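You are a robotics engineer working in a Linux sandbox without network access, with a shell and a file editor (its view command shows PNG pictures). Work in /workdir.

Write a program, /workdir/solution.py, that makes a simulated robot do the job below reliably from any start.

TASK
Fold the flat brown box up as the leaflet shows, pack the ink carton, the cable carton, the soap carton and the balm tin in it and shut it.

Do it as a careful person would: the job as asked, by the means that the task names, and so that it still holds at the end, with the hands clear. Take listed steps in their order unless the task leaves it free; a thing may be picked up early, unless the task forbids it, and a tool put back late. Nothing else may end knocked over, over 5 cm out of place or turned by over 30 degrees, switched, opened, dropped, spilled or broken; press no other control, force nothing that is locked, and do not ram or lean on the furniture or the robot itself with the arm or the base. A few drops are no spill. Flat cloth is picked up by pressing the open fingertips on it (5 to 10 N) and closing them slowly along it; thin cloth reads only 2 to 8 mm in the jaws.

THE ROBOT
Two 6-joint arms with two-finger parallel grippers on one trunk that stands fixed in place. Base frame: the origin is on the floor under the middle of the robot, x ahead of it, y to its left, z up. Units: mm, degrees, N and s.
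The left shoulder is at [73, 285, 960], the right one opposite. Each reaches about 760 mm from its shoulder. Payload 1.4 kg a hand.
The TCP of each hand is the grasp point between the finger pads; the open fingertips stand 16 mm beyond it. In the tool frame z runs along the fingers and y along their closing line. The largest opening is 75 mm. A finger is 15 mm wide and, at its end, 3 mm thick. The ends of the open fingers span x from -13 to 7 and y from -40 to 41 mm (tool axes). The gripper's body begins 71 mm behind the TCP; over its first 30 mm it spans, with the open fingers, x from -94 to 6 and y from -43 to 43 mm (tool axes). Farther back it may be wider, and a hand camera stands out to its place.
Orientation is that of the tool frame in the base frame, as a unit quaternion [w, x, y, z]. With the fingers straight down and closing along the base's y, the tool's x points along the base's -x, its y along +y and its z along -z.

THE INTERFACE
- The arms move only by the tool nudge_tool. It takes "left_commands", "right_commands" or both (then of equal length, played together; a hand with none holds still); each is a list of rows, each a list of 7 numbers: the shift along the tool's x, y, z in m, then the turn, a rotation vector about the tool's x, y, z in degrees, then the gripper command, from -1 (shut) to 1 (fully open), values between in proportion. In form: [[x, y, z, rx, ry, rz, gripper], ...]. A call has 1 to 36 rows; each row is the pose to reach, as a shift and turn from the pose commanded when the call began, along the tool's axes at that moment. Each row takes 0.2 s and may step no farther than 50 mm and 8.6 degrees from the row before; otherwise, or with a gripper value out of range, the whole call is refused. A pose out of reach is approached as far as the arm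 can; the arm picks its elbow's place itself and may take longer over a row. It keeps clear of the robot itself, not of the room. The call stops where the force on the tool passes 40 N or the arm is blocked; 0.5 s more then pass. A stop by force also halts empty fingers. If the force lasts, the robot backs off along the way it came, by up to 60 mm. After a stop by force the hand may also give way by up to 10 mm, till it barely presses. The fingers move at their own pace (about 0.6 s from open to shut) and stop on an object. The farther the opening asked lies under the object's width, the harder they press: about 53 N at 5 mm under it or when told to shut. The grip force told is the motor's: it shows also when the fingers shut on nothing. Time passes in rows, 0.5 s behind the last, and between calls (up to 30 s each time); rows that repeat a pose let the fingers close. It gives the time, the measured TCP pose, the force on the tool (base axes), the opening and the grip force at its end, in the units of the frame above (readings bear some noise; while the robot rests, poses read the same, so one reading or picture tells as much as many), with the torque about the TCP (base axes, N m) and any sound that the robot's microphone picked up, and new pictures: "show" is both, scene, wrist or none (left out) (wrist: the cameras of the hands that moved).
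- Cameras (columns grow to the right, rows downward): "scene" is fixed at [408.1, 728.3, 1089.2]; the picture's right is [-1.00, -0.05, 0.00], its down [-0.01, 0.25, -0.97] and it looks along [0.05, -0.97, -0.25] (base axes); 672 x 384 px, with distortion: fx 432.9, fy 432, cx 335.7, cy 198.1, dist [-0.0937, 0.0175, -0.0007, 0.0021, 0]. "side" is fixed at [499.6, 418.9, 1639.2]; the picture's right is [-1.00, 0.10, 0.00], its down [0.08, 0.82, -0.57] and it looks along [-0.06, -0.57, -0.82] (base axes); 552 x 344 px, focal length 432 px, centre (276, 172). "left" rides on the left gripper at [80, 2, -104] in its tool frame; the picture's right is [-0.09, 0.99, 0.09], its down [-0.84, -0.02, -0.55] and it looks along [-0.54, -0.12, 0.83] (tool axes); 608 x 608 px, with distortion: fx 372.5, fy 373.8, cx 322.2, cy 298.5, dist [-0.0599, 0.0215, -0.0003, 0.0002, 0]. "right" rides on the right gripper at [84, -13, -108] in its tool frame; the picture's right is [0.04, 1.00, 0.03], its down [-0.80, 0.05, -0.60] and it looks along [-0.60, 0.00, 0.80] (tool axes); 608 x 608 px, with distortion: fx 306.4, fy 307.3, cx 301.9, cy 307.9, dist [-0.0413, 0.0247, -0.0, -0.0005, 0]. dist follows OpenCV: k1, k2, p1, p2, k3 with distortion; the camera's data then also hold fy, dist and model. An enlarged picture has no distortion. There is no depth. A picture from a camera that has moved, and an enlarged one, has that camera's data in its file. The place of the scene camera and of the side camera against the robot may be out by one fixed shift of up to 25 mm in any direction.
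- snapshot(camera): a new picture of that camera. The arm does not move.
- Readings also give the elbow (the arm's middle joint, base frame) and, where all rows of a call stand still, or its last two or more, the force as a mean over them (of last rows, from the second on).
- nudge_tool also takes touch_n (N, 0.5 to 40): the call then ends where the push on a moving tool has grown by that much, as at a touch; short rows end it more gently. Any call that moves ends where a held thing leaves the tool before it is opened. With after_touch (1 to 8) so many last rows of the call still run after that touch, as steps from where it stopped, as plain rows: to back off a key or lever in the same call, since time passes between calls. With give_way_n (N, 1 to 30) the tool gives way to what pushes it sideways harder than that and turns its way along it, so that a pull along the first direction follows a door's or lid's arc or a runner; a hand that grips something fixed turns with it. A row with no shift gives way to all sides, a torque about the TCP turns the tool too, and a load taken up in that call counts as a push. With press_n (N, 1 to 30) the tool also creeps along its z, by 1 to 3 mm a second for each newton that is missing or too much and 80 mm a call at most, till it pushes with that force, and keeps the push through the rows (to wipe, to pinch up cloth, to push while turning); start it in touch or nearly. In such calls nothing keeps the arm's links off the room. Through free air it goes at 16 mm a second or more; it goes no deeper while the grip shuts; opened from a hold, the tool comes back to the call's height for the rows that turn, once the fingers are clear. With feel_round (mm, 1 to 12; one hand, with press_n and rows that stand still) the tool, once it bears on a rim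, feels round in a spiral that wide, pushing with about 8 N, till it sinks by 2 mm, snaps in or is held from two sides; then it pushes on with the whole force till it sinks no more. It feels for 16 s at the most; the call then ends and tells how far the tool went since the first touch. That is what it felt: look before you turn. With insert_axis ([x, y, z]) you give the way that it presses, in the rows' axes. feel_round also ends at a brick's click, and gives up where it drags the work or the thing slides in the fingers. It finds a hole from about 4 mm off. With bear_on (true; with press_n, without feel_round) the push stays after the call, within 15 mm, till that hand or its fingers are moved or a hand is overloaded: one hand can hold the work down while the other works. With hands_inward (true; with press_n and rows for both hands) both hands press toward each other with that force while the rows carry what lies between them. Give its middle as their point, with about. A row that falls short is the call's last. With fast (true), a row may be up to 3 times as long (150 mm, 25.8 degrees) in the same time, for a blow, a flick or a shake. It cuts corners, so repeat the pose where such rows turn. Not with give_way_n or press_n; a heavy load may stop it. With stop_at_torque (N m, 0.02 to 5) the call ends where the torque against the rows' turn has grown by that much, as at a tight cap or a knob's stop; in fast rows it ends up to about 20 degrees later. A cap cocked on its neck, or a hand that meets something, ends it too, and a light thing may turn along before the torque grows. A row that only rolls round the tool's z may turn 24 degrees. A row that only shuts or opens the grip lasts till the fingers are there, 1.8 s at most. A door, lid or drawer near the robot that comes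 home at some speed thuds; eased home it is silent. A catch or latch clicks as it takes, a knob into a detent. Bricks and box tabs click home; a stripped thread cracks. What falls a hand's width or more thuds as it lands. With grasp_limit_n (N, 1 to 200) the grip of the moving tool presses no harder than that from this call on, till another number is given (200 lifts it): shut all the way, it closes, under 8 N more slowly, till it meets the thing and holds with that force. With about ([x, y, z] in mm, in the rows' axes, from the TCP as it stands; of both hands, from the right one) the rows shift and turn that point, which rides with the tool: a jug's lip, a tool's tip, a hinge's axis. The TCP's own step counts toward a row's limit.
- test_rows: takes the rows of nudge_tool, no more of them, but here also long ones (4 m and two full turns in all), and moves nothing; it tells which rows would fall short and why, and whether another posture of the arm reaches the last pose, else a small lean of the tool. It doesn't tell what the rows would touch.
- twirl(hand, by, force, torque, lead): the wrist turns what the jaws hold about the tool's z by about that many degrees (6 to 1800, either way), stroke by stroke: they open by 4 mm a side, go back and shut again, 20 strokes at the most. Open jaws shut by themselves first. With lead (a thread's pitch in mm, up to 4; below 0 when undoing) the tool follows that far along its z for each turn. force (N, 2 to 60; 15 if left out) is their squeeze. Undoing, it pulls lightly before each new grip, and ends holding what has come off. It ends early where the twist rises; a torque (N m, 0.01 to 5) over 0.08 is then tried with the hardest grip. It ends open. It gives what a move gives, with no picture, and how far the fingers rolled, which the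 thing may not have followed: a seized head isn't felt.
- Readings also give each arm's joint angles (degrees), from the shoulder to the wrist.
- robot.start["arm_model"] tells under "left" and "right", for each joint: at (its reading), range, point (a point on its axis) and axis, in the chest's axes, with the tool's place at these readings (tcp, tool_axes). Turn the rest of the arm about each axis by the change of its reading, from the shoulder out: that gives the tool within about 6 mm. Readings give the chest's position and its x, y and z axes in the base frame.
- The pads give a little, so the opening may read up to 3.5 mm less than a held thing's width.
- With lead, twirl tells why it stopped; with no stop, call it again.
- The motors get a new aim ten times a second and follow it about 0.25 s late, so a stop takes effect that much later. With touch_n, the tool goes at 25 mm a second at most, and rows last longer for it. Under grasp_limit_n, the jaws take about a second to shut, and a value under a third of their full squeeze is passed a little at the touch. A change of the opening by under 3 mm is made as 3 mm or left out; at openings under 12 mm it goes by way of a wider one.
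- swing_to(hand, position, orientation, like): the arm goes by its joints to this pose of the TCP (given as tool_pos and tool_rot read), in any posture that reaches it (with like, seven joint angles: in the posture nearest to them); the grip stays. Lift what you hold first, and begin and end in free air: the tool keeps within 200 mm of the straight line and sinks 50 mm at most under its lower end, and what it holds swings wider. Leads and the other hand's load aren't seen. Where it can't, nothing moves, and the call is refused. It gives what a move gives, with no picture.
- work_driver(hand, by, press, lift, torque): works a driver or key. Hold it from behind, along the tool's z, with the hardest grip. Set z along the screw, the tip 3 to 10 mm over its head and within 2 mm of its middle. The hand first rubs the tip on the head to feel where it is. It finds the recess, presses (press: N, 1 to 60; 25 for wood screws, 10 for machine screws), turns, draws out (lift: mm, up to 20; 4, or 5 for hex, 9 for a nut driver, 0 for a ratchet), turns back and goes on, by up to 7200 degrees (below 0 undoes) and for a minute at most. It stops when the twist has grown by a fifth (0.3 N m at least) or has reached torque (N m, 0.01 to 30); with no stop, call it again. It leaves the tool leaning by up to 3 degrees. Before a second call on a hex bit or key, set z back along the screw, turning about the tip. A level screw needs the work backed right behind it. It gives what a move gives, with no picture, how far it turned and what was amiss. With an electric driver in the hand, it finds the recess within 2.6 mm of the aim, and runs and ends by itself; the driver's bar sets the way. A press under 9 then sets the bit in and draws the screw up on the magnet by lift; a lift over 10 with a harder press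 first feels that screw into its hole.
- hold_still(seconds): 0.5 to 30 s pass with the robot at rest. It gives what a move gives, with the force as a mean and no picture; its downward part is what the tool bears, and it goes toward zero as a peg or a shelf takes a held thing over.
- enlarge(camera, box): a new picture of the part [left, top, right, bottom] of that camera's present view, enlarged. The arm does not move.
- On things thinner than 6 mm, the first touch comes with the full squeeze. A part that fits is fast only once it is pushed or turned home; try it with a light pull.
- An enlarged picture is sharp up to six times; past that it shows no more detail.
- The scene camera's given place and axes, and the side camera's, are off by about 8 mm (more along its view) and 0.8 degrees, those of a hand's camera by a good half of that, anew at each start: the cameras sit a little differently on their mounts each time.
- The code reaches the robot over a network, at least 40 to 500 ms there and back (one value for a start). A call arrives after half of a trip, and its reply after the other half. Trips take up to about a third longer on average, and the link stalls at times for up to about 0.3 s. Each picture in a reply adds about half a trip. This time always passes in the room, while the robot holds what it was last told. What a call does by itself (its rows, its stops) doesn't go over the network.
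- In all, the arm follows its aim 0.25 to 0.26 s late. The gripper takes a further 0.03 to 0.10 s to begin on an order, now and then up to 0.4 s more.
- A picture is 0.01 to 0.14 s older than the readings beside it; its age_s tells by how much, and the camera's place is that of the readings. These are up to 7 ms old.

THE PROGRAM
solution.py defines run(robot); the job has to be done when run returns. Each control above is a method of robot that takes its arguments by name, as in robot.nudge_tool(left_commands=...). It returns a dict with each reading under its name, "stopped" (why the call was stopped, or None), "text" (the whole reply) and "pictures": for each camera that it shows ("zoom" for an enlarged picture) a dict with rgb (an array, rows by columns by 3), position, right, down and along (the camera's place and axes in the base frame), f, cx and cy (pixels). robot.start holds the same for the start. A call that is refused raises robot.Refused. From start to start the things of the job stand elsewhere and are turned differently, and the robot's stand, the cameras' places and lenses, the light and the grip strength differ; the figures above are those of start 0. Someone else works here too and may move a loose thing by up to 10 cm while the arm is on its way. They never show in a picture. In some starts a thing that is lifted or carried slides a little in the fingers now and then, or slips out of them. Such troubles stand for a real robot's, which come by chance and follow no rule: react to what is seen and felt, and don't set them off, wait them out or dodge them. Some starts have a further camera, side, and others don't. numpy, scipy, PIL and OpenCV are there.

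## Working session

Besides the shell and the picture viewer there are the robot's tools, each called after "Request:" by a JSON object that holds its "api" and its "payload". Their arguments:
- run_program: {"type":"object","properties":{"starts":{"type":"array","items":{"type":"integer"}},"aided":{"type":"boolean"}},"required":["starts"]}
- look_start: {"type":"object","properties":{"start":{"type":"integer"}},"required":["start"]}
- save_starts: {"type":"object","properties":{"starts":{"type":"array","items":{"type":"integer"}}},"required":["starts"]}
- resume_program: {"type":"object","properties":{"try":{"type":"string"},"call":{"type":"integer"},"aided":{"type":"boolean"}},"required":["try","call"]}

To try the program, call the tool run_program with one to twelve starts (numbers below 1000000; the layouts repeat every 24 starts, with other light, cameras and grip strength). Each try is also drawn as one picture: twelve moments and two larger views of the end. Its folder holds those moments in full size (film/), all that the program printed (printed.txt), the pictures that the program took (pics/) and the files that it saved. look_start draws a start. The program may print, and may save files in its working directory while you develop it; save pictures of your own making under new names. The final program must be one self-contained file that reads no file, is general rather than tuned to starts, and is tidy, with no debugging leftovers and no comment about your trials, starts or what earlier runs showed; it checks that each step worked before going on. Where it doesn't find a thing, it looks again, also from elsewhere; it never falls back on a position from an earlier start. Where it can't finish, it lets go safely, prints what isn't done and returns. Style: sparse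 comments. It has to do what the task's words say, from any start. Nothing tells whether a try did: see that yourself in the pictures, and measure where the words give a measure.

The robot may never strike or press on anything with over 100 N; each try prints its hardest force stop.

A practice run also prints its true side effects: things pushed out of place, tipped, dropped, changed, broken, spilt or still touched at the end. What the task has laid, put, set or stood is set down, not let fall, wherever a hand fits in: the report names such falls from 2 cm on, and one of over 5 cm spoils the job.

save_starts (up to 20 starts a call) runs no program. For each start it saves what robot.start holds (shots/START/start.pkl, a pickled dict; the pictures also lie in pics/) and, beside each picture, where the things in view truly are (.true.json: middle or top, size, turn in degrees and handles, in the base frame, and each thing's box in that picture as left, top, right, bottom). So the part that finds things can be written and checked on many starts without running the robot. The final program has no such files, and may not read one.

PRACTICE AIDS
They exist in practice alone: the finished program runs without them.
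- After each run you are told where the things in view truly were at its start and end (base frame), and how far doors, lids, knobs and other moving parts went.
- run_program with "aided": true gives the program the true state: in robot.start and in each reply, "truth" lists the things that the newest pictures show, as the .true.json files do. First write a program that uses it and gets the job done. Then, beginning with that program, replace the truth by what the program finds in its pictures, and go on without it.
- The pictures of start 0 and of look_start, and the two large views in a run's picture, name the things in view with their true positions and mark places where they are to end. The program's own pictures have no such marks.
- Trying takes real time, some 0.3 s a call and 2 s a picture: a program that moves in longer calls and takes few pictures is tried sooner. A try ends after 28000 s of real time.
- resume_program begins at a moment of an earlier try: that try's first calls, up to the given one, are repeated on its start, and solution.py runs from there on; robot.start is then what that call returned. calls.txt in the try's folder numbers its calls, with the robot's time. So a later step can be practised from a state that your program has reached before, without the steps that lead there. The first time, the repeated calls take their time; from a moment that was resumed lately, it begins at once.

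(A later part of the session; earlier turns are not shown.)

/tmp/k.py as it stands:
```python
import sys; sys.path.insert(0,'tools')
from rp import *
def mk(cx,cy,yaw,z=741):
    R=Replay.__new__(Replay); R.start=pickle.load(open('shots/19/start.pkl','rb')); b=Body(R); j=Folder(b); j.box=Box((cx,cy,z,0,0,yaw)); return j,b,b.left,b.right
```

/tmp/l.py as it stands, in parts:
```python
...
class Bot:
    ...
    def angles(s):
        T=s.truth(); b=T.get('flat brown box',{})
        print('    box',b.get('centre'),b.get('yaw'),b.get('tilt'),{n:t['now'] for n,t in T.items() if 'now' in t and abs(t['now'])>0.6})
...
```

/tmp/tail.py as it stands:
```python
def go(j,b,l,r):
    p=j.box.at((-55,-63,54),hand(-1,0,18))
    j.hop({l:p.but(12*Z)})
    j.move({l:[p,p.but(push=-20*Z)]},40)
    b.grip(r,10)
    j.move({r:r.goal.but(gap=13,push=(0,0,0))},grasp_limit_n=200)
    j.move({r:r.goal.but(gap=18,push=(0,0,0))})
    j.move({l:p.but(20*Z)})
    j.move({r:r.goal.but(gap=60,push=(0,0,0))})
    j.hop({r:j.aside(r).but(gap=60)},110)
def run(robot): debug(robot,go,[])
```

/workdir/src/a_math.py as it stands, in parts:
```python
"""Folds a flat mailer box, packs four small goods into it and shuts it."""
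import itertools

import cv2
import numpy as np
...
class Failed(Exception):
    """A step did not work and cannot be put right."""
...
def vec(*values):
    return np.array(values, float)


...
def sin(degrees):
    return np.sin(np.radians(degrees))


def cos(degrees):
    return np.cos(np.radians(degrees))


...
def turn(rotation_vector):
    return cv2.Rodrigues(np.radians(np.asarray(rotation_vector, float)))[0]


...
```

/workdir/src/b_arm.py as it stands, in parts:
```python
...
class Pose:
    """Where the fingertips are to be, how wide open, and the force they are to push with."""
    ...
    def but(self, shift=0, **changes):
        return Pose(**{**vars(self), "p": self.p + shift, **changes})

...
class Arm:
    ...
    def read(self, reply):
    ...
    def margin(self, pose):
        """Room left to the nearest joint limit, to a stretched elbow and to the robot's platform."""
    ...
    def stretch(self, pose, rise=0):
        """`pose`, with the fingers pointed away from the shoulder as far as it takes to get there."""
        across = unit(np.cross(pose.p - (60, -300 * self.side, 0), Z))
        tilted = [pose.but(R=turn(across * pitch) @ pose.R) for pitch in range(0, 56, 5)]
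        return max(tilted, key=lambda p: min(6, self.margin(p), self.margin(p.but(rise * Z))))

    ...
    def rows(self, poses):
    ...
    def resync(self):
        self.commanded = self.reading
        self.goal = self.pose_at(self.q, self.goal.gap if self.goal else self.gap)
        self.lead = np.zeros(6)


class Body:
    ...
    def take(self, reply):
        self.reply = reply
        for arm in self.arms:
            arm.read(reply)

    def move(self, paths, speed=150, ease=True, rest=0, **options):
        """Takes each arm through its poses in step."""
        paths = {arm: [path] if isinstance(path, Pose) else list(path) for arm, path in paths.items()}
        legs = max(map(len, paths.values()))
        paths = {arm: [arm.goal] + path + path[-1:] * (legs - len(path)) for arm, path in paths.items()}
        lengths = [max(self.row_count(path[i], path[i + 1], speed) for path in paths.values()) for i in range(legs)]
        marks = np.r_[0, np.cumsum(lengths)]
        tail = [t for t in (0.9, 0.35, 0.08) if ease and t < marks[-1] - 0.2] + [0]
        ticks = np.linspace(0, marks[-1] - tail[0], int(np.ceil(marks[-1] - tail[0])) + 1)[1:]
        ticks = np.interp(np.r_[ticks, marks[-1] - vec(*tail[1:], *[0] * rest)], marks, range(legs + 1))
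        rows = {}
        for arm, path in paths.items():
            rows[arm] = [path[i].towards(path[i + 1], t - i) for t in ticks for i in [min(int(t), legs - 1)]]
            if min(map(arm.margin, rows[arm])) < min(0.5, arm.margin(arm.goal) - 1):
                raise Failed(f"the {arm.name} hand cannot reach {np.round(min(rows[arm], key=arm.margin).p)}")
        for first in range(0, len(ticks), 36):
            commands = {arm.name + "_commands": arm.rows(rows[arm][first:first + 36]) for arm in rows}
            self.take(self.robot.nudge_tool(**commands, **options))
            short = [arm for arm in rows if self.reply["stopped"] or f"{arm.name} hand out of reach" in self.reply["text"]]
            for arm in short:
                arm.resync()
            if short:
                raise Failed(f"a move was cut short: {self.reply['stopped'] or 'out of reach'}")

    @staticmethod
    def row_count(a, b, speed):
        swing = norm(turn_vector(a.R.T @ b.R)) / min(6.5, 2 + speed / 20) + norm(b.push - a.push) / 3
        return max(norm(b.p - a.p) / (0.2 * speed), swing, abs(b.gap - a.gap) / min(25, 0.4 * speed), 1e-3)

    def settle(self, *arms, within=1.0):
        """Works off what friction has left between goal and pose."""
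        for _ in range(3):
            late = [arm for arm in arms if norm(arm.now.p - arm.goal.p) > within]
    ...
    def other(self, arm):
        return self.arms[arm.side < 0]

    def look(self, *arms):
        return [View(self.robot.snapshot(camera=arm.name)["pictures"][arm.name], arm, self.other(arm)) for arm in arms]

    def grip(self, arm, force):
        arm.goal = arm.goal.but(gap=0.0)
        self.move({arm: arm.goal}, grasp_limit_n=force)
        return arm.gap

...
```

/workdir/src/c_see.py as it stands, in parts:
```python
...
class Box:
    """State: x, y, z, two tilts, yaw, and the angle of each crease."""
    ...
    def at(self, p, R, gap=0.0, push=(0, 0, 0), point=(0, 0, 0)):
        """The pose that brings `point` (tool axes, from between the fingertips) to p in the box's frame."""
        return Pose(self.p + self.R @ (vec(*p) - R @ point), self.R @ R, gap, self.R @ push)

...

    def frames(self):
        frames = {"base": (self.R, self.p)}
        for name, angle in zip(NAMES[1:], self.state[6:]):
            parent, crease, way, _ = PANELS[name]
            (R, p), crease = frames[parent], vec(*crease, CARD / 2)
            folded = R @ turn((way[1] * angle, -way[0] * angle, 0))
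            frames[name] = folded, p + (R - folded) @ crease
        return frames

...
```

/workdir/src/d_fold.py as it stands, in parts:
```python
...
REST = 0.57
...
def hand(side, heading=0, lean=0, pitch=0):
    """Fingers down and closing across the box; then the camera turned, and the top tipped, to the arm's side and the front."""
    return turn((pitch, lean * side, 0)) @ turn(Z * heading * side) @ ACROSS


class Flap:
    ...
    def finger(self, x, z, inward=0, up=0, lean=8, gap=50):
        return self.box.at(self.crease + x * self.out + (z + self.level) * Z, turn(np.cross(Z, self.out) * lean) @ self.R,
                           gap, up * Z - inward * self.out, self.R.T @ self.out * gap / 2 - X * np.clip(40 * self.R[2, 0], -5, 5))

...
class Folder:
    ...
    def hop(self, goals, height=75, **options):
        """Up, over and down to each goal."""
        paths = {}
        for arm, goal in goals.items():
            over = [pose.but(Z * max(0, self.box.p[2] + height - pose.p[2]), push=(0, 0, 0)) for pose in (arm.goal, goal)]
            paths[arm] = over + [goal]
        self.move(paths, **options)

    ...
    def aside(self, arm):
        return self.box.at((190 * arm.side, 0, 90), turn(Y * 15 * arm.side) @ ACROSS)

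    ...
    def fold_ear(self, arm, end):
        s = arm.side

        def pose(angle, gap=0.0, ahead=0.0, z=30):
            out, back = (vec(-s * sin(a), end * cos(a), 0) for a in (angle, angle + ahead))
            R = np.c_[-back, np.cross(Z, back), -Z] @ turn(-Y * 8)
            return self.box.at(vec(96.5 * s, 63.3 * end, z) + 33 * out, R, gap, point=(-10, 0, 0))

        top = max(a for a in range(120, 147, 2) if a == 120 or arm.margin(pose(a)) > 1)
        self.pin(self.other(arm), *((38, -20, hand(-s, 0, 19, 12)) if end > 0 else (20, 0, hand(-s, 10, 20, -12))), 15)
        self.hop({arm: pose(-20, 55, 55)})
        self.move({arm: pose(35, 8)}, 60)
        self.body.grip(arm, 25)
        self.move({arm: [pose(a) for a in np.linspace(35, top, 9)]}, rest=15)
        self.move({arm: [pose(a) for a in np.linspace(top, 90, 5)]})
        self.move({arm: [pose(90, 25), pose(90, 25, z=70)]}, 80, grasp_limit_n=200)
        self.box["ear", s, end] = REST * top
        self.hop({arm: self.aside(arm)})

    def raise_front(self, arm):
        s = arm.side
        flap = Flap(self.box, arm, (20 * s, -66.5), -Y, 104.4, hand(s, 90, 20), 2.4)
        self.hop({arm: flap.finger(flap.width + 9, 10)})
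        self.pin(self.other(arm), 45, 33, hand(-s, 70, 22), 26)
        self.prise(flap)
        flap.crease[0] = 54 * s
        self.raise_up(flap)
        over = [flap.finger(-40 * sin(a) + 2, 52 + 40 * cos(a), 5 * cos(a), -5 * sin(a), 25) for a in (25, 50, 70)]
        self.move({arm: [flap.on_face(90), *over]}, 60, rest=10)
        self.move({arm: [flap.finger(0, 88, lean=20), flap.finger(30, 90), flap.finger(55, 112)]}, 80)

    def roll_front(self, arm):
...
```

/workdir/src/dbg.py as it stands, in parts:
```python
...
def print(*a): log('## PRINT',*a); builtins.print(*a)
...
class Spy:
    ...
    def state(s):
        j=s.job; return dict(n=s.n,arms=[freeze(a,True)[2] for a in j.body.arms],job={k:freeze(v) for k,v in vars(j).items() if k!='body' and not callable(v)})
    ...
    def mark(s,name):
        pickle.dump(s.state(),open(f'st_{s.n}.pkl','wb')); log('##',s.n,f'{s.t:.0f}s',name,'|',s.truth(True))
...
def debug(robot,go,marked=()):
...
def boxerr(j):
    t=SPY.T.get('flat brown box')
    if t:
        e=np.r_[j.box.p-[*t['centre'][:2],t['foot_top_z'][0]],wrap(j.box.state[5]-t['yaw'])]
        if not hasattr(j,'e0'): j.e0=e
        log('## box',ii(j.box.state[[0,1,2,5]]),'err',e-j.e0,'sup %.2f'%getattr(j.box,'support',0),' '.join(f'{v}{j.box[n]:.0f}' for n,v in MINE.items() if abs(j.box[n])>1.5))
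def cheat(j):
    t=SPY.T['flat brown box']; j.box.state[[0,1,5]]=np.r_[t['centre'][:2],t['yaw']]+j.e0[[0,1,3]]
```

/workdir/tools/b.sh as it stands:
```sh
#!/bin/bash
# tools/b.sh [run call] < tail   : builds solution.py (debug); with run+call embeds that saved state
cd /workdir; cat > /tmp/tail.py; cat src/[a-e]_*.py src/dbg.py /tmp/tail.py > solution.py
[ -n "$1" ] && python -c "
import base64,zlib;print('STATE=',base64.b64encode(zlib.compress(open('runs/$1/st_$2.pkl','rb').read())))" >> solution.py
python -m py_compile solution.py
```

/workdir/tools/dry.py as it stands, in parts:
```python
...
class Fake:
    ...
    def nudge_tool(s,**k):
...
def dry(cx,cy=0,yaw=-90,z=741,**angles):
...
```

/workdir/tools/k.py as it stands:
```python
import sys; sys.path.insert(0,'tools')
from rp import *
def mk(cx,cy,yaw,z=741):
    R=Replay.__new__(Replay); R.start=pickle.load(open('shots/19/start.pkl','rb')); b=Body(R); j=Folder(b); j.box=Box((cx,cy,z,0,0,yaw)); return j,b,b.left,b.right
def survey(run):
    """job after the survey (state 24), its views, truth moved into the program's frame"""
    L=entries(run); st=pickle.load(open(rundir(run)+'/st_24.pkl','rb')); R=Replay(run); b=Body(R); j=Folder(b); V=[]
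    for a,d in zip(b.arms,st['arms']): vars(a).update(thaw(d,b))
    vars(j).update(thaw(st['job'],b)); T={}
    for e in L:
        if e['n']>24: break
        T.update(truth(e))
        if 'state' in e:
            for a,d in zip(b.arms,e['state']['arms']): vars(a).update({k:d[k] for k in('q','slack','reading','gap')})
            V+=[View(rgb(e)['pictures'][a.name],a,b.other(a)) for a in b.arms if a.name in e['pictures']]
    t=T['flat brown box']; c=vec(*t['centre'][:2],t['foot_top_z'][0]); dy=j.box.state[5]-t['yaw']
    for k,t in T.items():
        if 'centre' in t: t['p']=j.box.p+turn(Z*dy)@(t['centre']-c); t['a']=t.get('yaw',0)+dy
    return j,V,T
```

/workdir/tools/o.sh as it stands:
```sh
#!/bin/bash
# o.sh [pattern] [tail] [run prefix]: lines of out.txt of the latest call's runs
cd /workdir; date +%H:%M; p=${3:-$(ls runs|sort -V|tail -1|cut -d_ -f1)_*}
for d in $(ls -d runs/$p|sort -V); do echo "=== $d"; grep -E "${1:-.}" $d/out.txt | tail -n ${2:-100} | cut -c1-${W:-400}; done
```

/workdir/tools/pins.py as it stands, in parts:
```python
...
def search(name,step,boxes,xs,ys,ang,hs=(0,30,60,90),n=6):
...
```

```bash
cd /workdir
python - <<'E'
p='/workdir/src/d_fold.py'; s=open(p).read()
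s=s.replace("range(120, 147, 2)","range(120, 159, 2)").replace("+ 33 * out, R, gap","+ 36 * out, R, gap")
s=s.replace("over = [flap.finger(-40 * sin(a) + 2, 52 + 40 * cos(a), 5 * cos(a), -5 * sin(a), 25) for a in (25, 50, 70)]","over = [flap.finger(2 - 38 * sin(a), 52 + 38 * cos(a), max(1, 4.5 * cos(a)), -6 * sin(a), 25) for a in (25, 50, 80, 110)]")
s=s.replace("[flap.finger(0, 88, lean=20), flap.finger(30, 90), flap.finger(55, 112)]","[flap.finger(-25, 70, lean=20), flap.finger(15, 85), flap.finger(50, 112)]")
open(p,'w').write(s)
E
tools/b.sh 032_start19 57 <<'E'
def go(j,b,l,r):
    for end in (-1,1):
      for arm in (l,r):
        j.hop({a:j.aside(a) for a in b.arms}); cheat(j); j.fold_ear(arm,end)
    j.hop({a:j.aside(a) for a in b.arms}); cheat(j); SPY.mark('ears')
    j.raise_front(r); j.roll_front(r)
    j.move({r:r.goal.but(gap=60,push=(0,0,0))},grasp_limit_n=200)
    j.hop({r:j.aside(r).but(gap=60)},110)
    j.hop({l:j.aside(l)},110)
def run(robot): debug(robot,go,['fold_side','raise_front','roll_front'])
E
```

```text
(no output)
```

Request:
{"api": "resume_program", "payload": {"try": "032_start19", "call": 57, "aided": true}}

```text
start 19: the program ran to its end; ended at 301 s after 59 calls; force stops 0; side effects: flat box is still touched; flat box front is still touched; flat box inner is still touched; picture: runs/034_start19/film.png
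truly, at the start (base frame, mm): flat brown box middle [431.0, 29.0, 742.0], turned -87.0 degrees; ink carton middle [458.0, 304.0, 750.0], turned -101.0 degrees; flat brown box inside top [433.0, 30.0, 744.0], turned -87.0 degrees; cable carton middle [485.0, -168.0, 749.0], turned -94.0 degrees; soap carton middle [331.0, 285.0, 750.0], turned -9.0 degrees; balm tin middle [356.0, -170.0, 750.0], turned -111.0 degrees; flat brown box right front ear middle [345.0, -96.0, 742.0], turned to -0.0 degrees (shut 90.0, open 0.0); flat brown box left front ear middle [333.0, 146.0, 742.0], turned to -0.0 degrees (shut 90.0, open 0.0); flat brown box inner wall middle [283.0, 22.0, 742.0], turned to -0.0 degrees (shut 90.0, open 0.0); flat brown box wall top middle [311.0, 24.0, 742.0], turned to -0.0 degrees (shut 90.0, open 0.0); flat brown box front wall middle [339.0, 25.0, 742.0], turned to -0.0 degrees (shut 90.0, open 0.0); flat brown box left side middle [425.0, 151.0, 742.0], turned to 0.0 degrees (shut 90.0, open 0.0); flat brown box right side middle [437.0, -92.0, 742.0], turned to 0.0 degrees (shut 90.0, open 0.0); flat brown box left back ear middle [516.0, 155.0, 742.0], turned to 0.0 degrees (shut 90.0, open 0.0); flat brown box right back ear middle [528.0, -87.0, 742.0], turned to 0.0 degrees (shut 90.0, open 0.0); flat brown box back wall middle [523.0, 34.0, 742.0], turned to -0.0 degrees (shut 90.0, open 0.0)
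truly, at the end (base frame, mm): flat brown box middle [398.0, 27.0, 742.0], turned -88.0 degrees; ink carton middle [458.0, 304.0, 750.0], turned -101.0 degrees; flat brown box inside top [400.0, 27.0, 744.0], turned -88.0 degrees; cable carton middle [485.0, -168.0, 749.0], turned -94.0 degrees; soap carton middle [331.0, 285.0, 750.0], turned -9.0 degrees; balm tin middle [356.0, -170.0, 750.0], turned -111.0 degrees; flat brown box right front ear middle [338.0, -42.0, 768.0], turned to 90.0 degrees (shut 90.0, open 0.0); flat brown box left back ear middle [462.0, 98.0, 767.0], turned to 83.1 degrees (shut 90.0, open 0.0); flat brown box left side middle [395.0, 124.0, 768.0], turned to 90.0 degrees (shut 90.0, open 0.0); flat brown box inner wall middle [349.0, 25.0, 769.0], turned to 58.9 degrees (shut 90.0, open 0.0); flat brown box front wall middle [332.0, 25.0, 768.0], turned to 90.5 degrees (shut 90.0, open 0.0); flat brown box wall top middle [336.0, 25.0, 792.0], turned to 97.8 degrees (shut 90.0, open 0.0); flat brown box right side middle [402.0, -69.0, 768.0], turned to 90.0 degrees (shut 90.0, open 0.0); flat brown box back wall middle [490.0, 31.0, 743.0], turned to 0.0 degrees (shut 90.0, open 0.0); flat brown box left front ear middle [333.0, 92.0, 768.0], turned to 90.0 degrees (shut 90.0, open 0.0); flat brown box right back ear middle [467.0, -39.0, 767.0], turned to 84.9 degrees (shut 90.0, open 0.0)
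truly, parts that move: flat brown box right front ear turns from 90 (shut) to 0 (open) degrees: -0 at the start, -71.4 to 156.3 on the way, 90 at the end; flat brown box left front ear turns from 90 (shut) to 0 (open) degrees: -0 at the start, -71.8 to 154.1 on the way, 90 at the end; flat brown box inner wall turns from 90 (shut) to 0 (open) degrees: -0 at the start, -1.7 to 58.9 on the way, 58.9 at the end; flat brown box wall top turns from 90 (shut) to 0 (open) degrees: -0 at the start, -0.6 to 97.8 on the way, 97.8 at the end; flat brown box front wall turns from 90 (shut) to 0 (open) degrees: -0 at the start, -0 to 90.5 on the way, 90.5 at the end; flat brown box left side turns from 90 (shut) to 0 (open) degrees: 0 at the start, 0 to 158.9 on the way, 90 at the end; flat brown box right side turns from 90 (shut) to 0 (open) degrees: 0 at the start, 0 to 158.8 on the way, 90 at the end; flat brown box left back ear turns from 90 (shut) to 0 (open) degrees: 0 at the start, -71.7 to 146.7 on the way, 83.1 at the end
exception
```

```bash
cd /workdir; tools/o.sh '^##' 30; tools/o.sh '^[0-9]' 12 | sed 's/eBL.*eBR[0-9]*//'
```

```text
10:09
=== runs/034_start19
## 100 255s ears | 398,27,743,-88,0 SL89 SR89 eFL87 eFR89 eBL83 eBR85
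## 111 289s raise_front(right) | 398,27,742,-88,0 SL89 SR89 eFL89 eFR89 eBL83 eBR85 F48 T54 I13
## > 116 roll_front stopped in row 5 (right hand): the held thing left the tool; the commanded pose is now the measured one
## EXC <run_path>.Failed: a move was cut short: stopped in row 5 (right hand): the held thing left the tool; the commanded pose is now the measured one [('go', 1038), ('w', 1019), ('roll_front', 950), ('move', 262)]
## 116 301s end | 398,27,742,-88,0 SL90 SR90 eFL90 eFR90 eBL83 eBR85 F90 T98 I59
10:09
=== runs/034_start19
105 raise_front/prise L -51,26,-3 d -6,-7,-6 f -1,-3,-16 g0 R 19,-141,2 d 4,5,0 f -1,7,-3 g51 | 398,27,742,-88,0 SL89 SR89 eFL87 eFR89  I-2
106 raise_front/prise R 18,-117,63 d 3,11,1 f 0,5,1 g51 | 398,27,742,-88,0 SL89 SR89 eFL87 eFR89  F17 T25 I14
107 raise_front/prise R 17,-156,32 d 2,1,-2 f 2,-2,8 g50 | 398,27,742,-88,0 SL89 SR89 eFL87 eFR89  F2 T8
108 raise_front/raise_up R 49,-158,15 d 0,-1,-1 f 1,-1,5 g50 | 398,27,742,-88,0 SL89 SR89 eFL87 eFR89  F2 T8
109 raise_front/raise_up R 47,-80,97 d -2,5,4 f 0,1,2 g50 | 398,27,742,-88,0 SL89 SR89 eFL87 eFR89  F50 T23 I10
110 raise_front R 48,-11,48 d -2,0,0 f 1,-1,-3 g50 | 398,27,742,-88,0 SL90 SR90 eFL90 eFR90  F88 T98 I28
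111 raise_front R 50,-92,113 d 1,0,-1 f 0,0,0 g50 | 398,27,742,-88,0 SL89 SR89 eFL89 eFR89  F48 T54 I13
112 roll_front R 53,-142,64 d 3,-1,-2 f 2,-2,7 g50 | 398,27,742,-88,0 SL89 SR89 eFL89 eFR89  F48 T54 I13
113 roll_front R 56,-60,56 d 6,0,-2 f 0,1,-1 g50 | 398,27,742,-88,0 SL89 SR89 eFL89 eFR89  F78 T64 I13
114 roll_front R 56,-51,52 d 5,-1,-3 f 1,-2,1 g47 | 398,27,742,-88,0 SL89 SR89 eFL89 eFR89  F83 T70 I14
115 roll_front R 55,-43,39 d 5,4,-3 f 0,1,1 g41 | 398,27,742,-88,0 SL89 SR89 eFL90 eFR90  F90 T91 I22
116 roll_front R 54,-53,21 d 3,3,0 f 0,1,-3 g22 | 398,27,742,-88,0 SL90 SR90 eFL90 eFR90  F90 T98 I59
```

```bash
cd /workdir; python - <<'E'
p='/workdir/src/b_arm.py'; s=open(p).read()
i=s.index("        for first in range(0, len(ticks), 36):"); k=s.index("    @staticmethod")
s=s[:i]+'''        done = 0
        while done < len(ticks):
            commands = {arm.name + "_commands": arm.rows(rows[arm][done:done + 36]) for arm in rows}
            self.take(self.robot.nudge_tool(**commands, **options))
            stop = self.reply["stopped"] or "".join(re.findall(r"\\w+ hand out of reach", self.reply["text"]))
            for arm in rows:
                if self.reply["stopped"] or arm.name in stop:
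                    arm.resync()
            if stop and (carrying or "left the tool" not in stop):
                raise Failed(stop)
            done += int(re.search(r"\\d+|$", stop)[0] or 36)

'''+s[k:]
s=s.replace("ease=True, rest=0, **options):","ease=True, rest=0, carrying=False, **options):")
open(p,'w').write(s)
p='/workdir/src/a_math.py'; s=open(p).read().replace("import itertools\n","import itertools\nimport re\n"); open(p,'w').write(s)
E
tools/b.sh 034_start19 116 <<'E'
def go(j,b,l,r):
    b.grip(r,40)
    j.move({r:r.goal.but(gap=60,push=(0,0,0))},grasp_limit_n=200)
    j.hop({r:j.aside(r).but(gap=60)},110)
    j.hop({l:j.aside(l)},110)
def run(robot): debug(robot,go,['fold_side','raise_front','roll_front'])
E
```

```text
(no output)
```

Request:
{"api": "resume_program", "payload": {"try": "034_start19", "call": 116, "aided": true}}

```text
start 19: the program ran to its end; ended at 314 s after 4 calls; force stops 0; side effects: none; picture: runs/035_start19/film.png
truly, at the start (base frame, mm): flat brown box middle [431.0, 29.0, 742.0], turned -87.0 degrees; ink carton middle [458.0, 304.0, 750.0], turned -101.0 degrees; flat brown box inside top [433.0, 30.0, 744.0], turned -87.0 degrees; cable carton middle [485.0, -168.0, 749.0], turned -94.0 degrees; soap carton middle [331.0, 285.0, 750.0], turned -9.0 degrees; balm tin middle [356.0, -170.0, 750.0], turned -111.0 degrees; flat brown box right front ear middle [345.0, -96.0, 742.0], turned to -0.0 degrees (shut 90.0, open 0.0); flat brown box left front ear middle [333.0, 146.0, 742.0], turned to -0.0 degrees (shut 90.0, open 0.0); flat brown box inner wall middle [283.0, 22.0, 742.0], turned to -0.0 degrees (shut 90.0, open 0.0); flat brown box wall top middle [311.0, 24.0, 742.0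], turned to -0.0 degrees (shut 90.0, open 0.0); flat brown box front wall middle [339.0, 25.0, 742.0], turned to -0.0 degrees (shut 90.0, open 0.0); flat brown box left side middle [425.0, 151.0, 742.0], turned to 0.0 degrees (shut 90.0, open 0.0); flat brown box right side middle [437.0, -92.0, 742.0], turned to 0.0 degrees (shut 90.0, open 0.0); flat brown box left back ear middle [516.0, 155.0, 742.0], turned to 0.0 degrees (shut 90.0, open 0.0); flat brown box right back ear middle [528.0, -87.0, 742.0], turned to 0.0 degrees (shut 90.0, open 0.0); flat brown box back wall middle [523.0, 34.0, 742.0], turned to -0.0 degrees (shut 90.0, open 0.0)
truly, at the end (base frame, mm): flat brown box middle [399.0, 27.0, 743.0], turned -88.0 degrees; ink carton middle [458.0, 304.0, 750.0], turned -101.0 degrees; flat brown box inside top [400.0, 27.0, 744.0], turned -88.0 degrees; cable carton middle [485.0, -168.0, 749.0], turned -94.0 degrees; soap carton middle [331.0, 285.0, 750.0], turned -9.0 degrees; balm tin middle [356.0, -170.0, 750.0], turned -111.0 degrees; flat brown box left side middle [395.0, 124.0, 768.0], turned to 88.9 degrees (shut 90.0, open 0.0); flat brown box right side middle [403.0, -70.0, 768.0], turned to 88.6 degrees (shut 90.0, open 0.0); flat brown box left back ear middle [462.0, 99.0, 768.0], turned to 83.1 degrees (shut 90.0, open 0.0); flat brown box right front ear middle [338.0, -43.0, 768.0], turned to 88.9 degrees (shut 90.0, open 0.0); flat brown box left front ear middle [332.0, 92.0, 768.0], turned to 88.7 degrees (shut 90.0, open 0.0); flat brown box right back ear middle [467.0, -40.0, 768.0], turned to 84.9 degrees (shut 90.0, open 0.0); flat brown box inner wall middle [322.0, 24.0, 804.0], turned to 31.4 degrees (shut 90.0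, open 0.0); flat brown box left lid wing middle [575.0, 145.0, 743.0], turned to 0.0 degrees (shut 90.0, open 0.0); flat brown box wall top middle [302.0, 23.0, 785.0], turned to 55.8 degrees (shut 90.0, open 0.0); flat brown box front wall middle [317.0, 24.0, 762.0], turned to 51.5 degrees (shut 90.0, open 0.0)
truly, parts that move: flat brown box right front ear turns from 90 (shut) to 0 (open) degrees: -0 at the start, -35.8 to 156.3 on the way, 88.9 at the end; flat brown box left front ear turns from 90 (shut) to 0 (open) degrees: -0 at the start, -36.4 to 154.1 on the way, 88.7 at the end; flat brown box inner wall turns from 90 (shut) to 0 (open) degrees: -0 at the start, -1.7 to 64.3 on the way, 31.4 at the end; flat brown box wall top turns from 90 (shut) to 0 (open) degrees: -0 at the start, -0.6 to 97.8 on the way, 55.8 at the end; flat brown box front wall turns from 90 (shut) to 0 (open) degrees: -0 at the start, -0 to 90.5 on the way, 51.5 at the end; flat brown box left side turns from 90 (shut) to 0 (open) degrees: 0 at the start, 0 to 90.5 on the way, 88.9 at the end; flat brown box right side turns from 90 (shut) to 0 (open) degrees: 0 at the start, 0 to 90.3 on the way, 88.6 at the end; flat brown box left back ear turns from 90 (shut) to 0 (open) degrees: 0 at the start, -36.4 to 146.7 on the way, 83.1 at the end
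```

```bash
cd /workdir; tools/o.sh . 12 | sed 's/eBL.*eBR[0-9]*//'
```

```text
10:14
=== runs/035_start19
117 grip R 54,-54,21 d 1,1,0 f 0,0,0 g21 | 398,27,742,-88,0 SL90 SR90 eFL90 eFR90  F90 T94 I64
118  R 52,-51,22 d -1,4,1 f 0,0,-2 g61 | 398,27,742,-88,0 SL90 SR90 eFL89 eFR89  F87 T86 I47
119 hop R 190,0,89 d 0,0,-1 f 0,0,0 g61 | 399,27,742,-88,0 SL89 SR89 eFL89 eFR89  F52 T56 I31
120 hop L -178,14,93 d 12,14,3 f -2,-4,-5 g0 | 399,27,743,-88,0 SL89 SR89 eFL89 eFR89  F52 T56 I31
## 120 314s end | 399,27,743,-88,0 SL89 SR89 eFL89 eFR89  F52 T56 I31
```

```bash
cd /workdir; tools/b.sh 034_start19 111 <<'E'
def go(j,b,l,r):
    arm=r; s=1; self=j
    def pose(y, z, pitch, gap, forward, down):
        return self.box.at((54 * s, y, z), turn(X * pitch) @ hand(s, 90, 20), gap, (0, forward, -down), (4, s * gap / 2, 0))
    self.move({arm: [pose(-165, 105, 10, 50, 0, 0), pose(-163, 55, 22, 50, 0, 0)]})
    self.move({arm: [pose(-109, 48, 38, 50, 2.5, 1), pose(-78, 40, 42, 50, 3.5, 3),pose(-69, 40, 35, 46, 3.5, 5),pose(-68, 40, 15, 43, 3, 6), pose(-68, 40, 0, 41, 3, 6)]}, 60)
    self.move({arm: [pose(-70, 34, -7, 39, 2, 5), pose(-75, 27, -15, 35, 0, 2)]}, 40); SPY.mark('pre')
    for g in (29,25,21,17): self.move({arm: pose(-75, 27, -15, g, 0, 0)}, 40,grasp_limit_n=40)
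    self.move({arm: pose(-68, 22, 0, 11, 0, 0)}, 40)
    self.move({arm: pose(-68, 17, 0, 11, 0, 0)}, 40)
    j.move({r:r.goal.but(gap=60,push=(0,0,0))},grasp_limit_n=200)
    j.hop({r:j.aside(r).but(gap=60)},110)
def run(robot): debug(robot,go,['fold_side','raise_front','roll_front'])
E
```

```text
(no output)
```

Request:
{"api": "resume_program", "payload": {"try": "034_start19", "call": 111, "aided": true}}

```text
start 19: the program ran to its end; ended at 315 s after 11 calls; force stops 0; side effects: flat box is still touched; picture: runs/036_start19/film.png
truly, at the start (base frame, mm): flat brown box middle [431.0, 29.0, 742.0], turned -87.0 degrees; ink carton middle [458.0, 304.0, 750.0], turned -101.0 degrees; flat brown box inside top [433.0, 30.0, 744.0], turned -87.0 degrees; cable carton middle [485.0, -168.0, 749.0], turned -94.0 degrees; soap carton middle [331.0, 285.0, 750.0], turned -9.0 degrees; balm tin middle [356.0, -170.0, 750.0], turned -111.0 degrees; flat brown box right front ear middle [345.0, -96.0, 742.0], turned to -0.0 degrees (shut 90.0, open 0.0); flat brown box left front ear middle [333.0, 146.0, 742.0], turned to -0.0 degrees (shut 90.0, open 0.0); flat brown box inner wall middle [283.0, 22.0, 742.0], turned to -0.0 degrees (shut 90.0, open 0.0); flat brown box wall top middle [311.0, 24.0, 742.0], turned to -0.0 degrees (shut 90.0, open 0.0); flat brown box front wall middle [339.0, 25.0, 742.0], turned to -0.0 degrees (shut 90.0, open 0.0); flat brown box left side middle [425.0, 151.0, 742.0], turned to 0.0 degrees (shut 90.0, open 0.0); flat brown box right side middle [437.0, -92.0, 742.0], turned to 0.0 degrees (shut 90.0, open 0.0); flat brown box left back ear middle [516.0, 155.0, 742.0], turned to 0.0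 degrees (shut 90.0, open 0.0); flat brown box right back ear middle [528.0, -87.0, 742.0], turned to 0.0 degrees (shut 90.0, open 0.0); flat brown box back wall middle [523.0, 34.0, 742.0], turned to -0.0 degrees (shut 90.0, open 0.0)
truly, at the end (base frame, mm): flat brown box middle [398.0, 27.0, 742.0], turned -88.0 degrees; ink carton middle [458.0, 304.0, 750.0], turned -101.0 degrees; flat brown box inside top [400.0, 27.0, 744.0], turned -88.0 degrees; cable carton middle [485.0, -168.0, 749.0], turned -94.0 degrees; soap carton middle [331.0, 285.0, 750.0], turned -9.0 degrees; balm tin middle [356.0, -170.0, 750.0], turned -111.0 degrees; flat brown box left back ear middle [462.0, 99.0, 768.0], turned to 83.1 degrees (shut 90.0, open 0.0); flat brown box left side middle [395.0, 124.0, 768.0], turned to 89.4 degrees (shut 90.0, open 0.0); flat brown box back wall middle [490.0, 30.0, 743.0], turned to 0.0 degrees (shut 90.0, open 0.0); flat brown box left front ear middle [333.0, 93.0, 768.0], turned to 89.6 degrees (shut 90.0, open 0.0); flat brown box inner wall middle [339.0, 25.0, 769.0], turned to 98.6 degrees (shut 90.0, open 0.0); flat brown box front wall middle [332.0, 25.0, 768.0], turned to 89.5 degrees (shut 90.0, open 0.0); flat brown box wall top middle [335.0, 25.0, 793.0], turned to 80.5 degrees (shut 90.0, open 0.0); flat brown box right side middle [402.0, -70.0, 768.0], turned to 88.9 degrees (shut 90.0, open 0.0); flat brown box right back ear middle [466.0, -39.0, 768.0], turned to 84.9 degrees (shut 90.0, open 0.0); flat brown box right front ear middle [337.0, -43.0, 768.0], turned to 89.6 degrees (shut 90.0, open 0.0)
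truly, parts that move: flat brown box right front ear turns from 90 (shut) to 0 (open) degrees: -0 at the start, -35.8 to 156.3 on the way, 89.6 at the end; flat brown box left front ear turns from 90 (shut) to 0 (open) degrees: -0 at the start, -36.4 to 154.1 on the way, 89.6 at the end; flat brown box inner wall turns from 90 (shut) to 0 (open) degrees: -0 at the start, -1.7 to 99.5 on the way, 98.6 at the end; flat brown box wall top turns from 90 (shut) to 0 (open) degrees: -0 at the start, -0.6 to 98.2 on the way, 80.5 at the end; flat brown box front wall turns from 90 (shut) to 0 (open) degrees: -0 at the start, -0 to 90.6 on the way, 89.5 at the end; flat brown box left side turns from 90 (shut) to 0 (open) degrees: 0 at the start, 0 to 90.5 on the way, 89.4 at the end; flat brown box right side turns from 90 (shut) to 0 (open) degrees: 0 at the start, 0 to 90.3 on the way, 88.9 at the end; flat brown box left back ear turns from 90 (shut) to 0 (open) degrees: 0 at the start, -36.4 to 146.7 on the way, 83.1 at the end
```

```bash
cd /workdir; tools/o.sh . 18 | sed 's/eBL.*eBR[0-9]*//'
```

```text
10:19
=== runs/036_start19
112  R 53,-141,64 d 3,-1,-2 f 1,-2,6 g50 | 398,27,742,-88,0 SL89 SR89 eFL89 eFR89  F48 T54 I13
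113  R 54,-43,39 d 4,4,-2 f 0,1,-1 g42 | 398,27,742,-88,0 SL89 SR89 eFL90 eFR90  F90 T91 I22
114  R 51,-56,24 d 1,2,1 f -1,-1,-8 g34 | 398,27,742,-88,0 SL90 SR90 eFL90 eFR90  F90 T98 I52
## 114 298s pre | 398,27,742,-88,0 SL90 SR90 eFL90 eFR90  F90 T98 I52
115  R 52,-59,25 d 2,2,0 f 0,0,1 g27 | 398,27,742,-88,0 SL89 SR89 eFL90 eFR90  F89 T91 I70
116  R 52,-59,25 d 2,4,0 f 0,-1,-2 g26 | 398,27,742,-88,0 SL89 SR89 eFL90 eFR90  F90 T88 I73
117  R 52,-60,25 d 2,5,0 f -1,-1,-1 g22 | 398,27,742,-88,0 SL89 SR89 eFL92 eFR92  F91 T78 I87
118  R 52,-63,25 d 2,3,-1 f 0,0,2 g17 | 398,27,742,-88,0 SL89 SR89 eFL90 eFR90  F90 T80 I100
## > 118  stopped in row 1 (right hand): the held thing left the tool; the commanded pose is now the measured one
119  R 50,-62,24 d 0,1,1 f 0,0,-1 g11 | 398,27,742,-88,0 SL89 SR89 eFL90 eFR90  F90 T80 I99
## > 119  heard: click, click
120  R 51,-61,19 d 0,1,1 f 0,0,1 g11 | 398,27,742,-88,0 SL89 SR89 eFL90 eFR90  F90 T80 I99
121  R 51,-62,19 d 1,1,0 f 0,0,2 g58 | 398,27,742,-88,0 SL89 SR89 eFL90 eFR90  F90 T80 I99
122 hop R 189,0,90 d -1,0,0 f 0,0,-1 g58 | 398,27,742,-88,0 SL89 SR89 eFL90 eFR90  F90 T80 I99
## 122 315s end | 398,27,742,-88,0 SL89 SR89 eFL90 eFR90  F90 T80 I99
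```

```bash
cd /workdir
python - <<'E'
p='/workdir/src/c_see.py'; s=open(p).read()
s=s.replace('''    def frames(self):
''','''    def folded(self, **angles):
        box = Box(self.state)
        for name, angle in angles.items():
            box[name] = angle
        return box

    def tipped(self, angle):
        """Tipped forward over the foot of the front wall."""
        box = Box(self.state)
        box.state[3:5] = angle * self.R[:2, 0]
        box.state[:3] += (self.R - box.R) @ (0, -68, 0)
        return box

    def frames(self):
''')
open(p,'w').write(s)
p='/workdir/src/d_fold.py'; s=open(p).read()
i=s.index("        self.move({arm: [pose(-109, 48")
s=s[:i]+'''        self.move({arm: [pose(-109, 48, 38, 50, 2.5, 1), pose(-78, 40, 42, 50, 3.5, 3), pose(-69, 40, 35, 46, 3.5, 5),
                         pose(-68, 40, 15, 43, 3, 6), pose(-68, 40, 0, 41, 3, 6), pose(-70, 34, -7, 39, 2, 5),
                         pose(-75, 27, -15, 35, 0, 2)]}, 60)
        self.move({arm: pose(-75, 27, -15, 16, 0, 0)}, 10, rest=3, grasp_limit_n=45)
        self.move({arm: [pose(-68, 22, 0, 12, 0, 0), pose(-68, 18, 0, 12, 0, 0)]}, 40)
        self.move({arm: [pose(-85, 22, 0, 60, 0, 0), pose(-85, 75, 0, 60, 0, 0)]}, grasp_limit_n=200)
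        self.box = self.box.folded(front=90, top=82, inner=98)

    @staticmethod
    def handle(box, arm, gap=0.0, z=27):
        return box.at((48 * arm.side, -63.1, z), hand(arm.side, 90, 30), gap)

    def hold(self, arm):
        """Takes the box by its front wall."""
        self.hop({arm: self.handle(self.box, arm, 45)})
        return self.body.grip(arm, 40)

    def let_go(self, arm):
        self.move({arm: arm.goal.but(gap=40, push=(0, 0, 0))}, grasp_limit_n=200)
        self.hop({arm: self.handle(self.box, arm, 40, 75).but(150 * arm.side * self.box.R[:, 0])})

    def raise_lid(self, arm):
        s, holder = arm.side, self.other(arm)

        def under(box, force=2.2, out=0, depth=None):
            R, p = box.frames()["lid"]
            depth = 8 + 30 * max(R[2, 2], 0) if depth is None else depth
            return arm.stretch(Pose(p + R @ ((100 + out) * s, 185, -depth), self.box.R @ hand(s, 0, 52), 0, force * R[:, 2]))

        tipped = self.box.tipped(13)
        self.hop({arm: under(tipped, 0, 70, 0)})
        self.move({holder: self.handle(tipped, holder)}, 60)
        self.move({arm: [under(tipped, 0, 40, 25), under(tipped, 0)]}, 80)
        self.move({arm: under(self.box.folded(back=25)), holder: self.handle(self.box, holder).but(push=-8 * Z)}, 60)
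        self.move({arm: [under(self.box.folded(back=a, lid=b)) for a, b in ((45, 10), (60, 15))]}, 80)
        self.move({arm: [under(self.box.folded(back=a, lid=b), 2.2, -15) for a, b in ((75, 22), (90, 30))]}, 80, rest=15)
        self.move({arm: [under(self.box.folded(back=60, lid=15), 0), under(self.box.folded(back=50, lid=10), 0, 70)]}, 80)
        self.box = self.box.folded(back=50, lid=20)

    def fold_wing(self, arm, top=148):
        s = arm.side

        def pose(angle, gap=0.0, ahead=0.0, y=90, z=142):
            out, back = (vec(s * cos(a), -sin(a), 0) for a in (angle, angle + ahead))
            R = np.c_[-back, np.cross(Z, back), -Z] @ turn(-Y * WT)
            return self.box.at(vec(92 * s, y, z) + 40 * out, R, gap, point=(-6, 0, 0))

        self.hop({arm: pose(0, 75, W0, 112, 134)}, 190)
        self.move({arm: pose(W0, 8)}, 60)
        self.body.grip(arm, 25)
        self.move({arm: [pose(a) for a in np.linspace(W0, top, 9)]}, rest=15)
        self.move({arm: [pose(a) for a in np.linspace(top, 85, 5)]})
        self.move({arm: [pose(85, 25), pose(85, 25, z=190)]}, 80, grasp_limit_n=200)
        self.box["wing", s] = REST * top
WT=0;W0=25
'''
open(p,'w').write(s)
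E
cat > /tmp/t2.py <<'E'
import sys; sys.path.insert(0,'tools')
from dry import *
import rp
j,b,l,r=dry(340,10,S=88,e=85,F=90,T=85,I=95)
j.hold(l); j.raise_lid(r)
s=1
for cx in (300,320,340):
 for cy in (-30,10,40):
  j,b,l,r=dry(cx,cy)
  for WT in (0,15):
    def pose(angle, gap=0.0, ahead=0.0, y=90, z=142,f=1):
            out, back = (vec(s * cos(a), -sin(a), 0) for a in (angle, angle + ahead))
            R = np.c_[-back*f, np.cross(Z, back*f), -Z] @ turn(-Y * WT*f)
            return j.box.at(vec(92 * s, y, z) + 40 * out, R, gap, point=(-6, 0, 0))
    print(cx,cy,WT,*[[round(r.margin(p)) for p in [pose(0,75,25,112,190,f),pose(0,75,25,112,134,f)]+[pose(a,f=f) for a in (25,50,90,120,148)]] for f in(1,-1)])
E
python /tmp/t2.py
```

```text
1 hold/hop l:39plat  
2 hold/grip l:39plat  Lf:F=0 Lf:T=0 Lf:I=0 Lf:eFL=0
3 raise_lid/hop r:16J3  Lf:F=0 Lf:T=0 Lf:I=0 Lf:eFL=0
4 raise_lid l:27plat  Lf:F=0 Lf:T=0 Lf:I=0 Lf:eFL=0
5 raise_lid r:16J3  Lf:F=0 Lf:T=0 Lf:I=5 Lf:eFL=0
6 raise_lid r:16J3 l:29plat  Lf:F=0 Lf:T=0 Lf:I=0 Lf:eFL=0
7 raise_lid r:17J3  Lf:F=0 Lf:T=0 Lf:I=0 Lf:eFL=0
8 raise_lid r:33J3  Lf:F=0 Lf:T=0 Lf:I=0 Lf:eFL=0
9 raise_lid r:22J3  Lf:F=0 Lf:T=0 Lf:I=0 Lf:eFL=0
300 -30 0 [-14, -14, -17, -47, -27, 8, 25] [12, 24, 26, 26, 26, 26, 26]
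300 -30 15 [-20, -20, -23, -50, -32, 0, 25] [-6, 7, 10, 7, 9, 16, 25]
300 10 0 [-20, -20, -23, -54, -21, 12, 22] [9, 21, 24, 24, 24, 24, 23]
300 10 15 [-26, -26, -29, -55, -27, 5, 24] [-13, 1, 6, 3, 6, 15, 25]
300 40 0 [-24, -24, -28, -58, -17, 16, 19] [6, 19, 22, 22, 22, 21, 21]
300 40 15 [-29, -29, -33, -59, -23, 8, 23] [-99, -5, 1, -2, 3, 13, 24]
320 -30 0 [-13, -13, -16, -46, -29, 6, 24] [9, 21, 24, 24, 24, 24, 24]
320 -30 15 [-19, -19, -22, -48, -34, -2, 23] [-11, 3, 8, 4, 5, 13, 23]
320 10 0 [-19, -19, -22, -52, -23, 10, 20] [6, 18, 22, 22, 22, 22, 21]
320 10 15 [-24, -24, -27, -54, -29, 3, 22] [-99, -4, 3, -1, 2, 11, 22]
320 40 0 [-23, -23, -26, -56, -20, 13, 17] [2, 15, 19, 19, 19, 19, 19]
320 40 15 [-28, -28, -31, -57, -25, 6, 20] [-99, -99, -3, -7, -1, 9, 21]
340 -30 0 [-12, -12, -15, -44, -31, 4, 22] [6, 18, 22, 22, 22, 22, 22]
340 -30 15 [-18, -18, -21, -47, -35, -4, 20] [-99, -2, 4, 0, 1, 9, 20]
340 10 0 [-18, -18, -21, -50, -25, 8, 18] [1, 15, 19, 19, 19, 19, 19]
340 10 15 [-23, -23, -26, -52, -30, 1, 19] [-99, -99, -2, -6, -3, 7, 19]
340 40 0 [-22, -22, -25, -55, -22, 11, 14] [-5, 11, 16, 17, 16, 16, 16]
340 40 15 [-27, -27, -30, -56, -27, 5, 17] [-99, -99, -9, -16, -8, 5, 18]
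```

```bash
cd /workdir; python - <<'E'
p='/workdir/src/d_fold.py'; s=open(p).read()
i=s.index("    def fold_wing(")
s=s[:i]+'''    def fold_wing(self, arm):
        s = arm.side

        def pose(angle, gap=0.0, y=90, z=138, back=0):
            R = turn(-Z * s * angle) @ hand(s, 90, 33)
            return self.box.at(vec(92 * s, y, z) + 27 * vec(s * cos(angle), -sin(angle), 0), R, gap, point=back * Z)

        top = max(a for a in range(120, 157, 2) if a == 120 or arm.margin(pose(a)) > 1)
        self.move({arm: [pose(0, 75, 128, 128, 60), pose(0, 75, 128, 128)]})
        self.move({arm: pose(10, 8)}, 60)
        self.body.grip(arm, 25)
        self.move({arm: [pose(a) for a in np.linspace(10, top, 12)]}, rest=15)
        self.move({arm: [pose(a) for a in np.linspace(top, 85, 5)]})
        self.move({arm: [pose(85, 25), pose(85, 25, back=50)]}, 80, grasp_limit_n=200)
        self.box["wing", s] = REST * top
        self.move({arm: [pose(45, 25, back=50), self.aside(arm).but(60 * Z)]})

    def fold_flap(self, arm):
        s = arm.side

        def pose(lid, pitch, gap=0.0, back=14):
            crease = vec(55 * s, 66.7 + 171 * cos(lid), 1.5 + 171 * sin(lid))
            return self.box.at(crease, turn(X * pitch) @ hand(s, 90, FL), gap, point=(0, 0, back))

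        self.hop({arm: pose(64, 10, 70)}, 230)
        self.move({arm: pose(64, 30, 8)}, 60)
        self.body.grip(arm, 30)
        self.move({arm: [pose(55, 50), pose(42, 70)]}, 80, rest=15)
        self.move({arm: [pose(60, 62), pose(80, 60), pose(100, 65)]}, 80, rest=10)
        self.move({arm: [pose(75, 58), pose(75, 58, 30), pose(75, 58, 30, 65)]}, 80, grasp_limit_n=200)
FL=15
'''
s=s.replace("box.at((48 * arm.side, -63.1, z), hand(arm.side, 90, 30), gap)","box.at((55 * arm.side, -63.1, z), hand(arm.side, 90, 40), gap)").replace("gap=0.0, z=27)","gap=0.0, z=30)")
open(p,'w').write(s)
E
cat > /tmp/t2.py <<'E'
import sys; sys.path.insert(0,'tools')
from dry import *
import rp
for cy in (-25,25):
  j,b,l,r=dry(340,cy,S=88,e=85,F=90,T=85,I=95,B=62,L=28)
  j.hold(l); j.fold_wing(r); j.box['back']=j.box['lid']=0; j.fold_flap(r)
E
python /tmp/t2.py | sed 's/Lf:[FTIe][A-Z]*=0//g'
```

```text
1 hold/hop l:35plat  
2 hold/grip l:35plat     
3 fold_wing r:22J4      Rf:wR=1 Rf:L=7
4 fold_wing r:34J3      Rf:L=7 Rf:wR=0
5 fold_wing/grip r:40J3      Rf:wR=0
6 fold_wing r:11J4 gap 0 j5-cam     Rf:wR=1 Rf:fl=0 Rf:L=0 Rb:fl=0
7 fold_wing r:11J4 gap 0 j5-cam     Rf:L=0 Rf:fl=0 Rb:fl=0
8 fold_wing r:16J4 gap 0 j5-cam     Rf:L=1 Rf:fl=0 Rb:fl=0
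9 fold_wing r:47J3      Rf:fl=0
10 fold_wing r:31J4     
11 fold_flap/hop r:13J4     
12 fold_flap r:29J3     
13 fold_flap/grip r:41J3     
14 fold_flap r:32J4     
15 fold_flap r:23plat gap 33 body-body    
16 fold_flap r:25plat gap 35 body-body    
1 hold/hop l:29plat  
2 hold/grip l:29plat     
3 fold_wing r:26J4      Rf:wR=1 Rf:L=7
4 fold_wing r:33J3      Rf:L=7 Rf:wR=0
5 fold_wing/grip r:39J3      Rf:wR=0
6 fold_wing r:2J4 gap 0 j5-cam     Rf:wR=1 Rf:fl=0 Rf:L=0 Rb:fl=0
7 fold_wing r:2J4 gap 0 j5-cam     Rf:L=0 Rf:fl=0 Rb:fl=0
8 fold_wing r:9J4 gap 0 j5-cam     Rf:L=1 Rf:fl=0 Rb:fl=0
9 fold_wing r:43J3      Rf:fl=0
10 fold_wing r:33J4     
11 fold_flap/hop r:10J4     
12 fold_flap r:24J3     
13 fold_flap/grip r:36J3     
14 fold_flap r:38J4     
15 fold_flap r:33plat gap 33 body-body    
16 fold_flap r:35plat gap 35 body-body    
```

```bash
cd /workdir; python - <<'E'
p='/workdir/src/d_fold.py'; s=open(p).read()
s=s.replace("        top = max(a for a in range(120, 157, 2) if a == 120 or arm.margin(pose(a)) > 1)\n","")
s=s.replace("def fold_wing(self, arm):","def fold_wing(self, arm, top=110):")
s=s.replace("np.linspace(top, 85, 5)","np.linspace(top, 60, 5)").replace("[pose(85, 25), pose(85, 25, back=50)]","[pose(60, 40, 105), pose(60, 40, 105, back=50)]").replace("pose(45, 25, back=50), self","pose(20, 25, back=50), self")
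open(p,'w').write(s)
E
cat > /tmp/t2.py <<'E'
import sys; sys.path.insert(0,'tools')
from dry import *
j,b,l,r=dry(340,20,S=88,e=85,F=90,T=85,I=95,B=62,L=28)
j.hold(l); j.fold_wing(r); j.let_go(l); j.hold(r); j.fold_wing(l); j.box['back']=j.box['lid']=0; j.fold_flap(l)
E
python /tmp/t2.py | sed 's/[LR]f:[FTIe][A-Z]*=0//g' | grep -E 'gap|=|:1?[0-9][Jp]'
tools/b.sh 036_start19 122 <<'E'
def go(j,b,l,r):
    j.box=j.box.folded(front=90,top=82,inner=98)
    j.hold(l)
    T=Box(j.box.state); T.state[[0,1,5]]=340,20,-90
    j.move({l:j.handle(T,l)},60); j.box=T; boxerr(j)
    j.raise_lid(r); j.fold_wing(r); j.let_go(l); b.look(l,r); boxerr(j); cheat(j); j.hold(r); j.fold_wing(l); j.fold_flap(l); b.look(l)
def run(robot): debug(robot,go,['raise_lid','fold_wing','fold_flap'])
E
```

```text
3 fold_wing r:26J4      Rf:wR=1 Rf:L=7
4 fold_wing r:33J3      Rf:L=7 Rf:wR=0
5 fold_wing/grip r:39J3      Rf:wR=0
6 fold_wing r:38J3      Rf:wR=1 Rf:fl=0
7 fold_wing r:40J3      Rf:fl=0
8 fold_wing r:45J3      Rf:fl=0 Rf:wR=0
10 let_go l:30plat  Lf:F=4 Lf:T=5 Lf:I=4 Lf:eFL=3
14 fold_wing l:23J4      Lf:wL=1 Lf:L=7
15 fold_wing l:34J3  Lf:L=7 Lf:wL=0    
16 fold_wing/grip l:40J3  Lf:wL=0    
17 fold_wing l:42J3  Lf:wL=1     Lf:fl=0
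18 fold_wing l:44J3  Lf:fl=0    
19 fold_wing l:47J3  Lf:fl=0 Lf:wL=0    
21 fold_flap/hop l:13J4     
25 fold_flap l:24plat gap 33 body-body    
26 fold_flap l:26plat gap 35 body-body    
```

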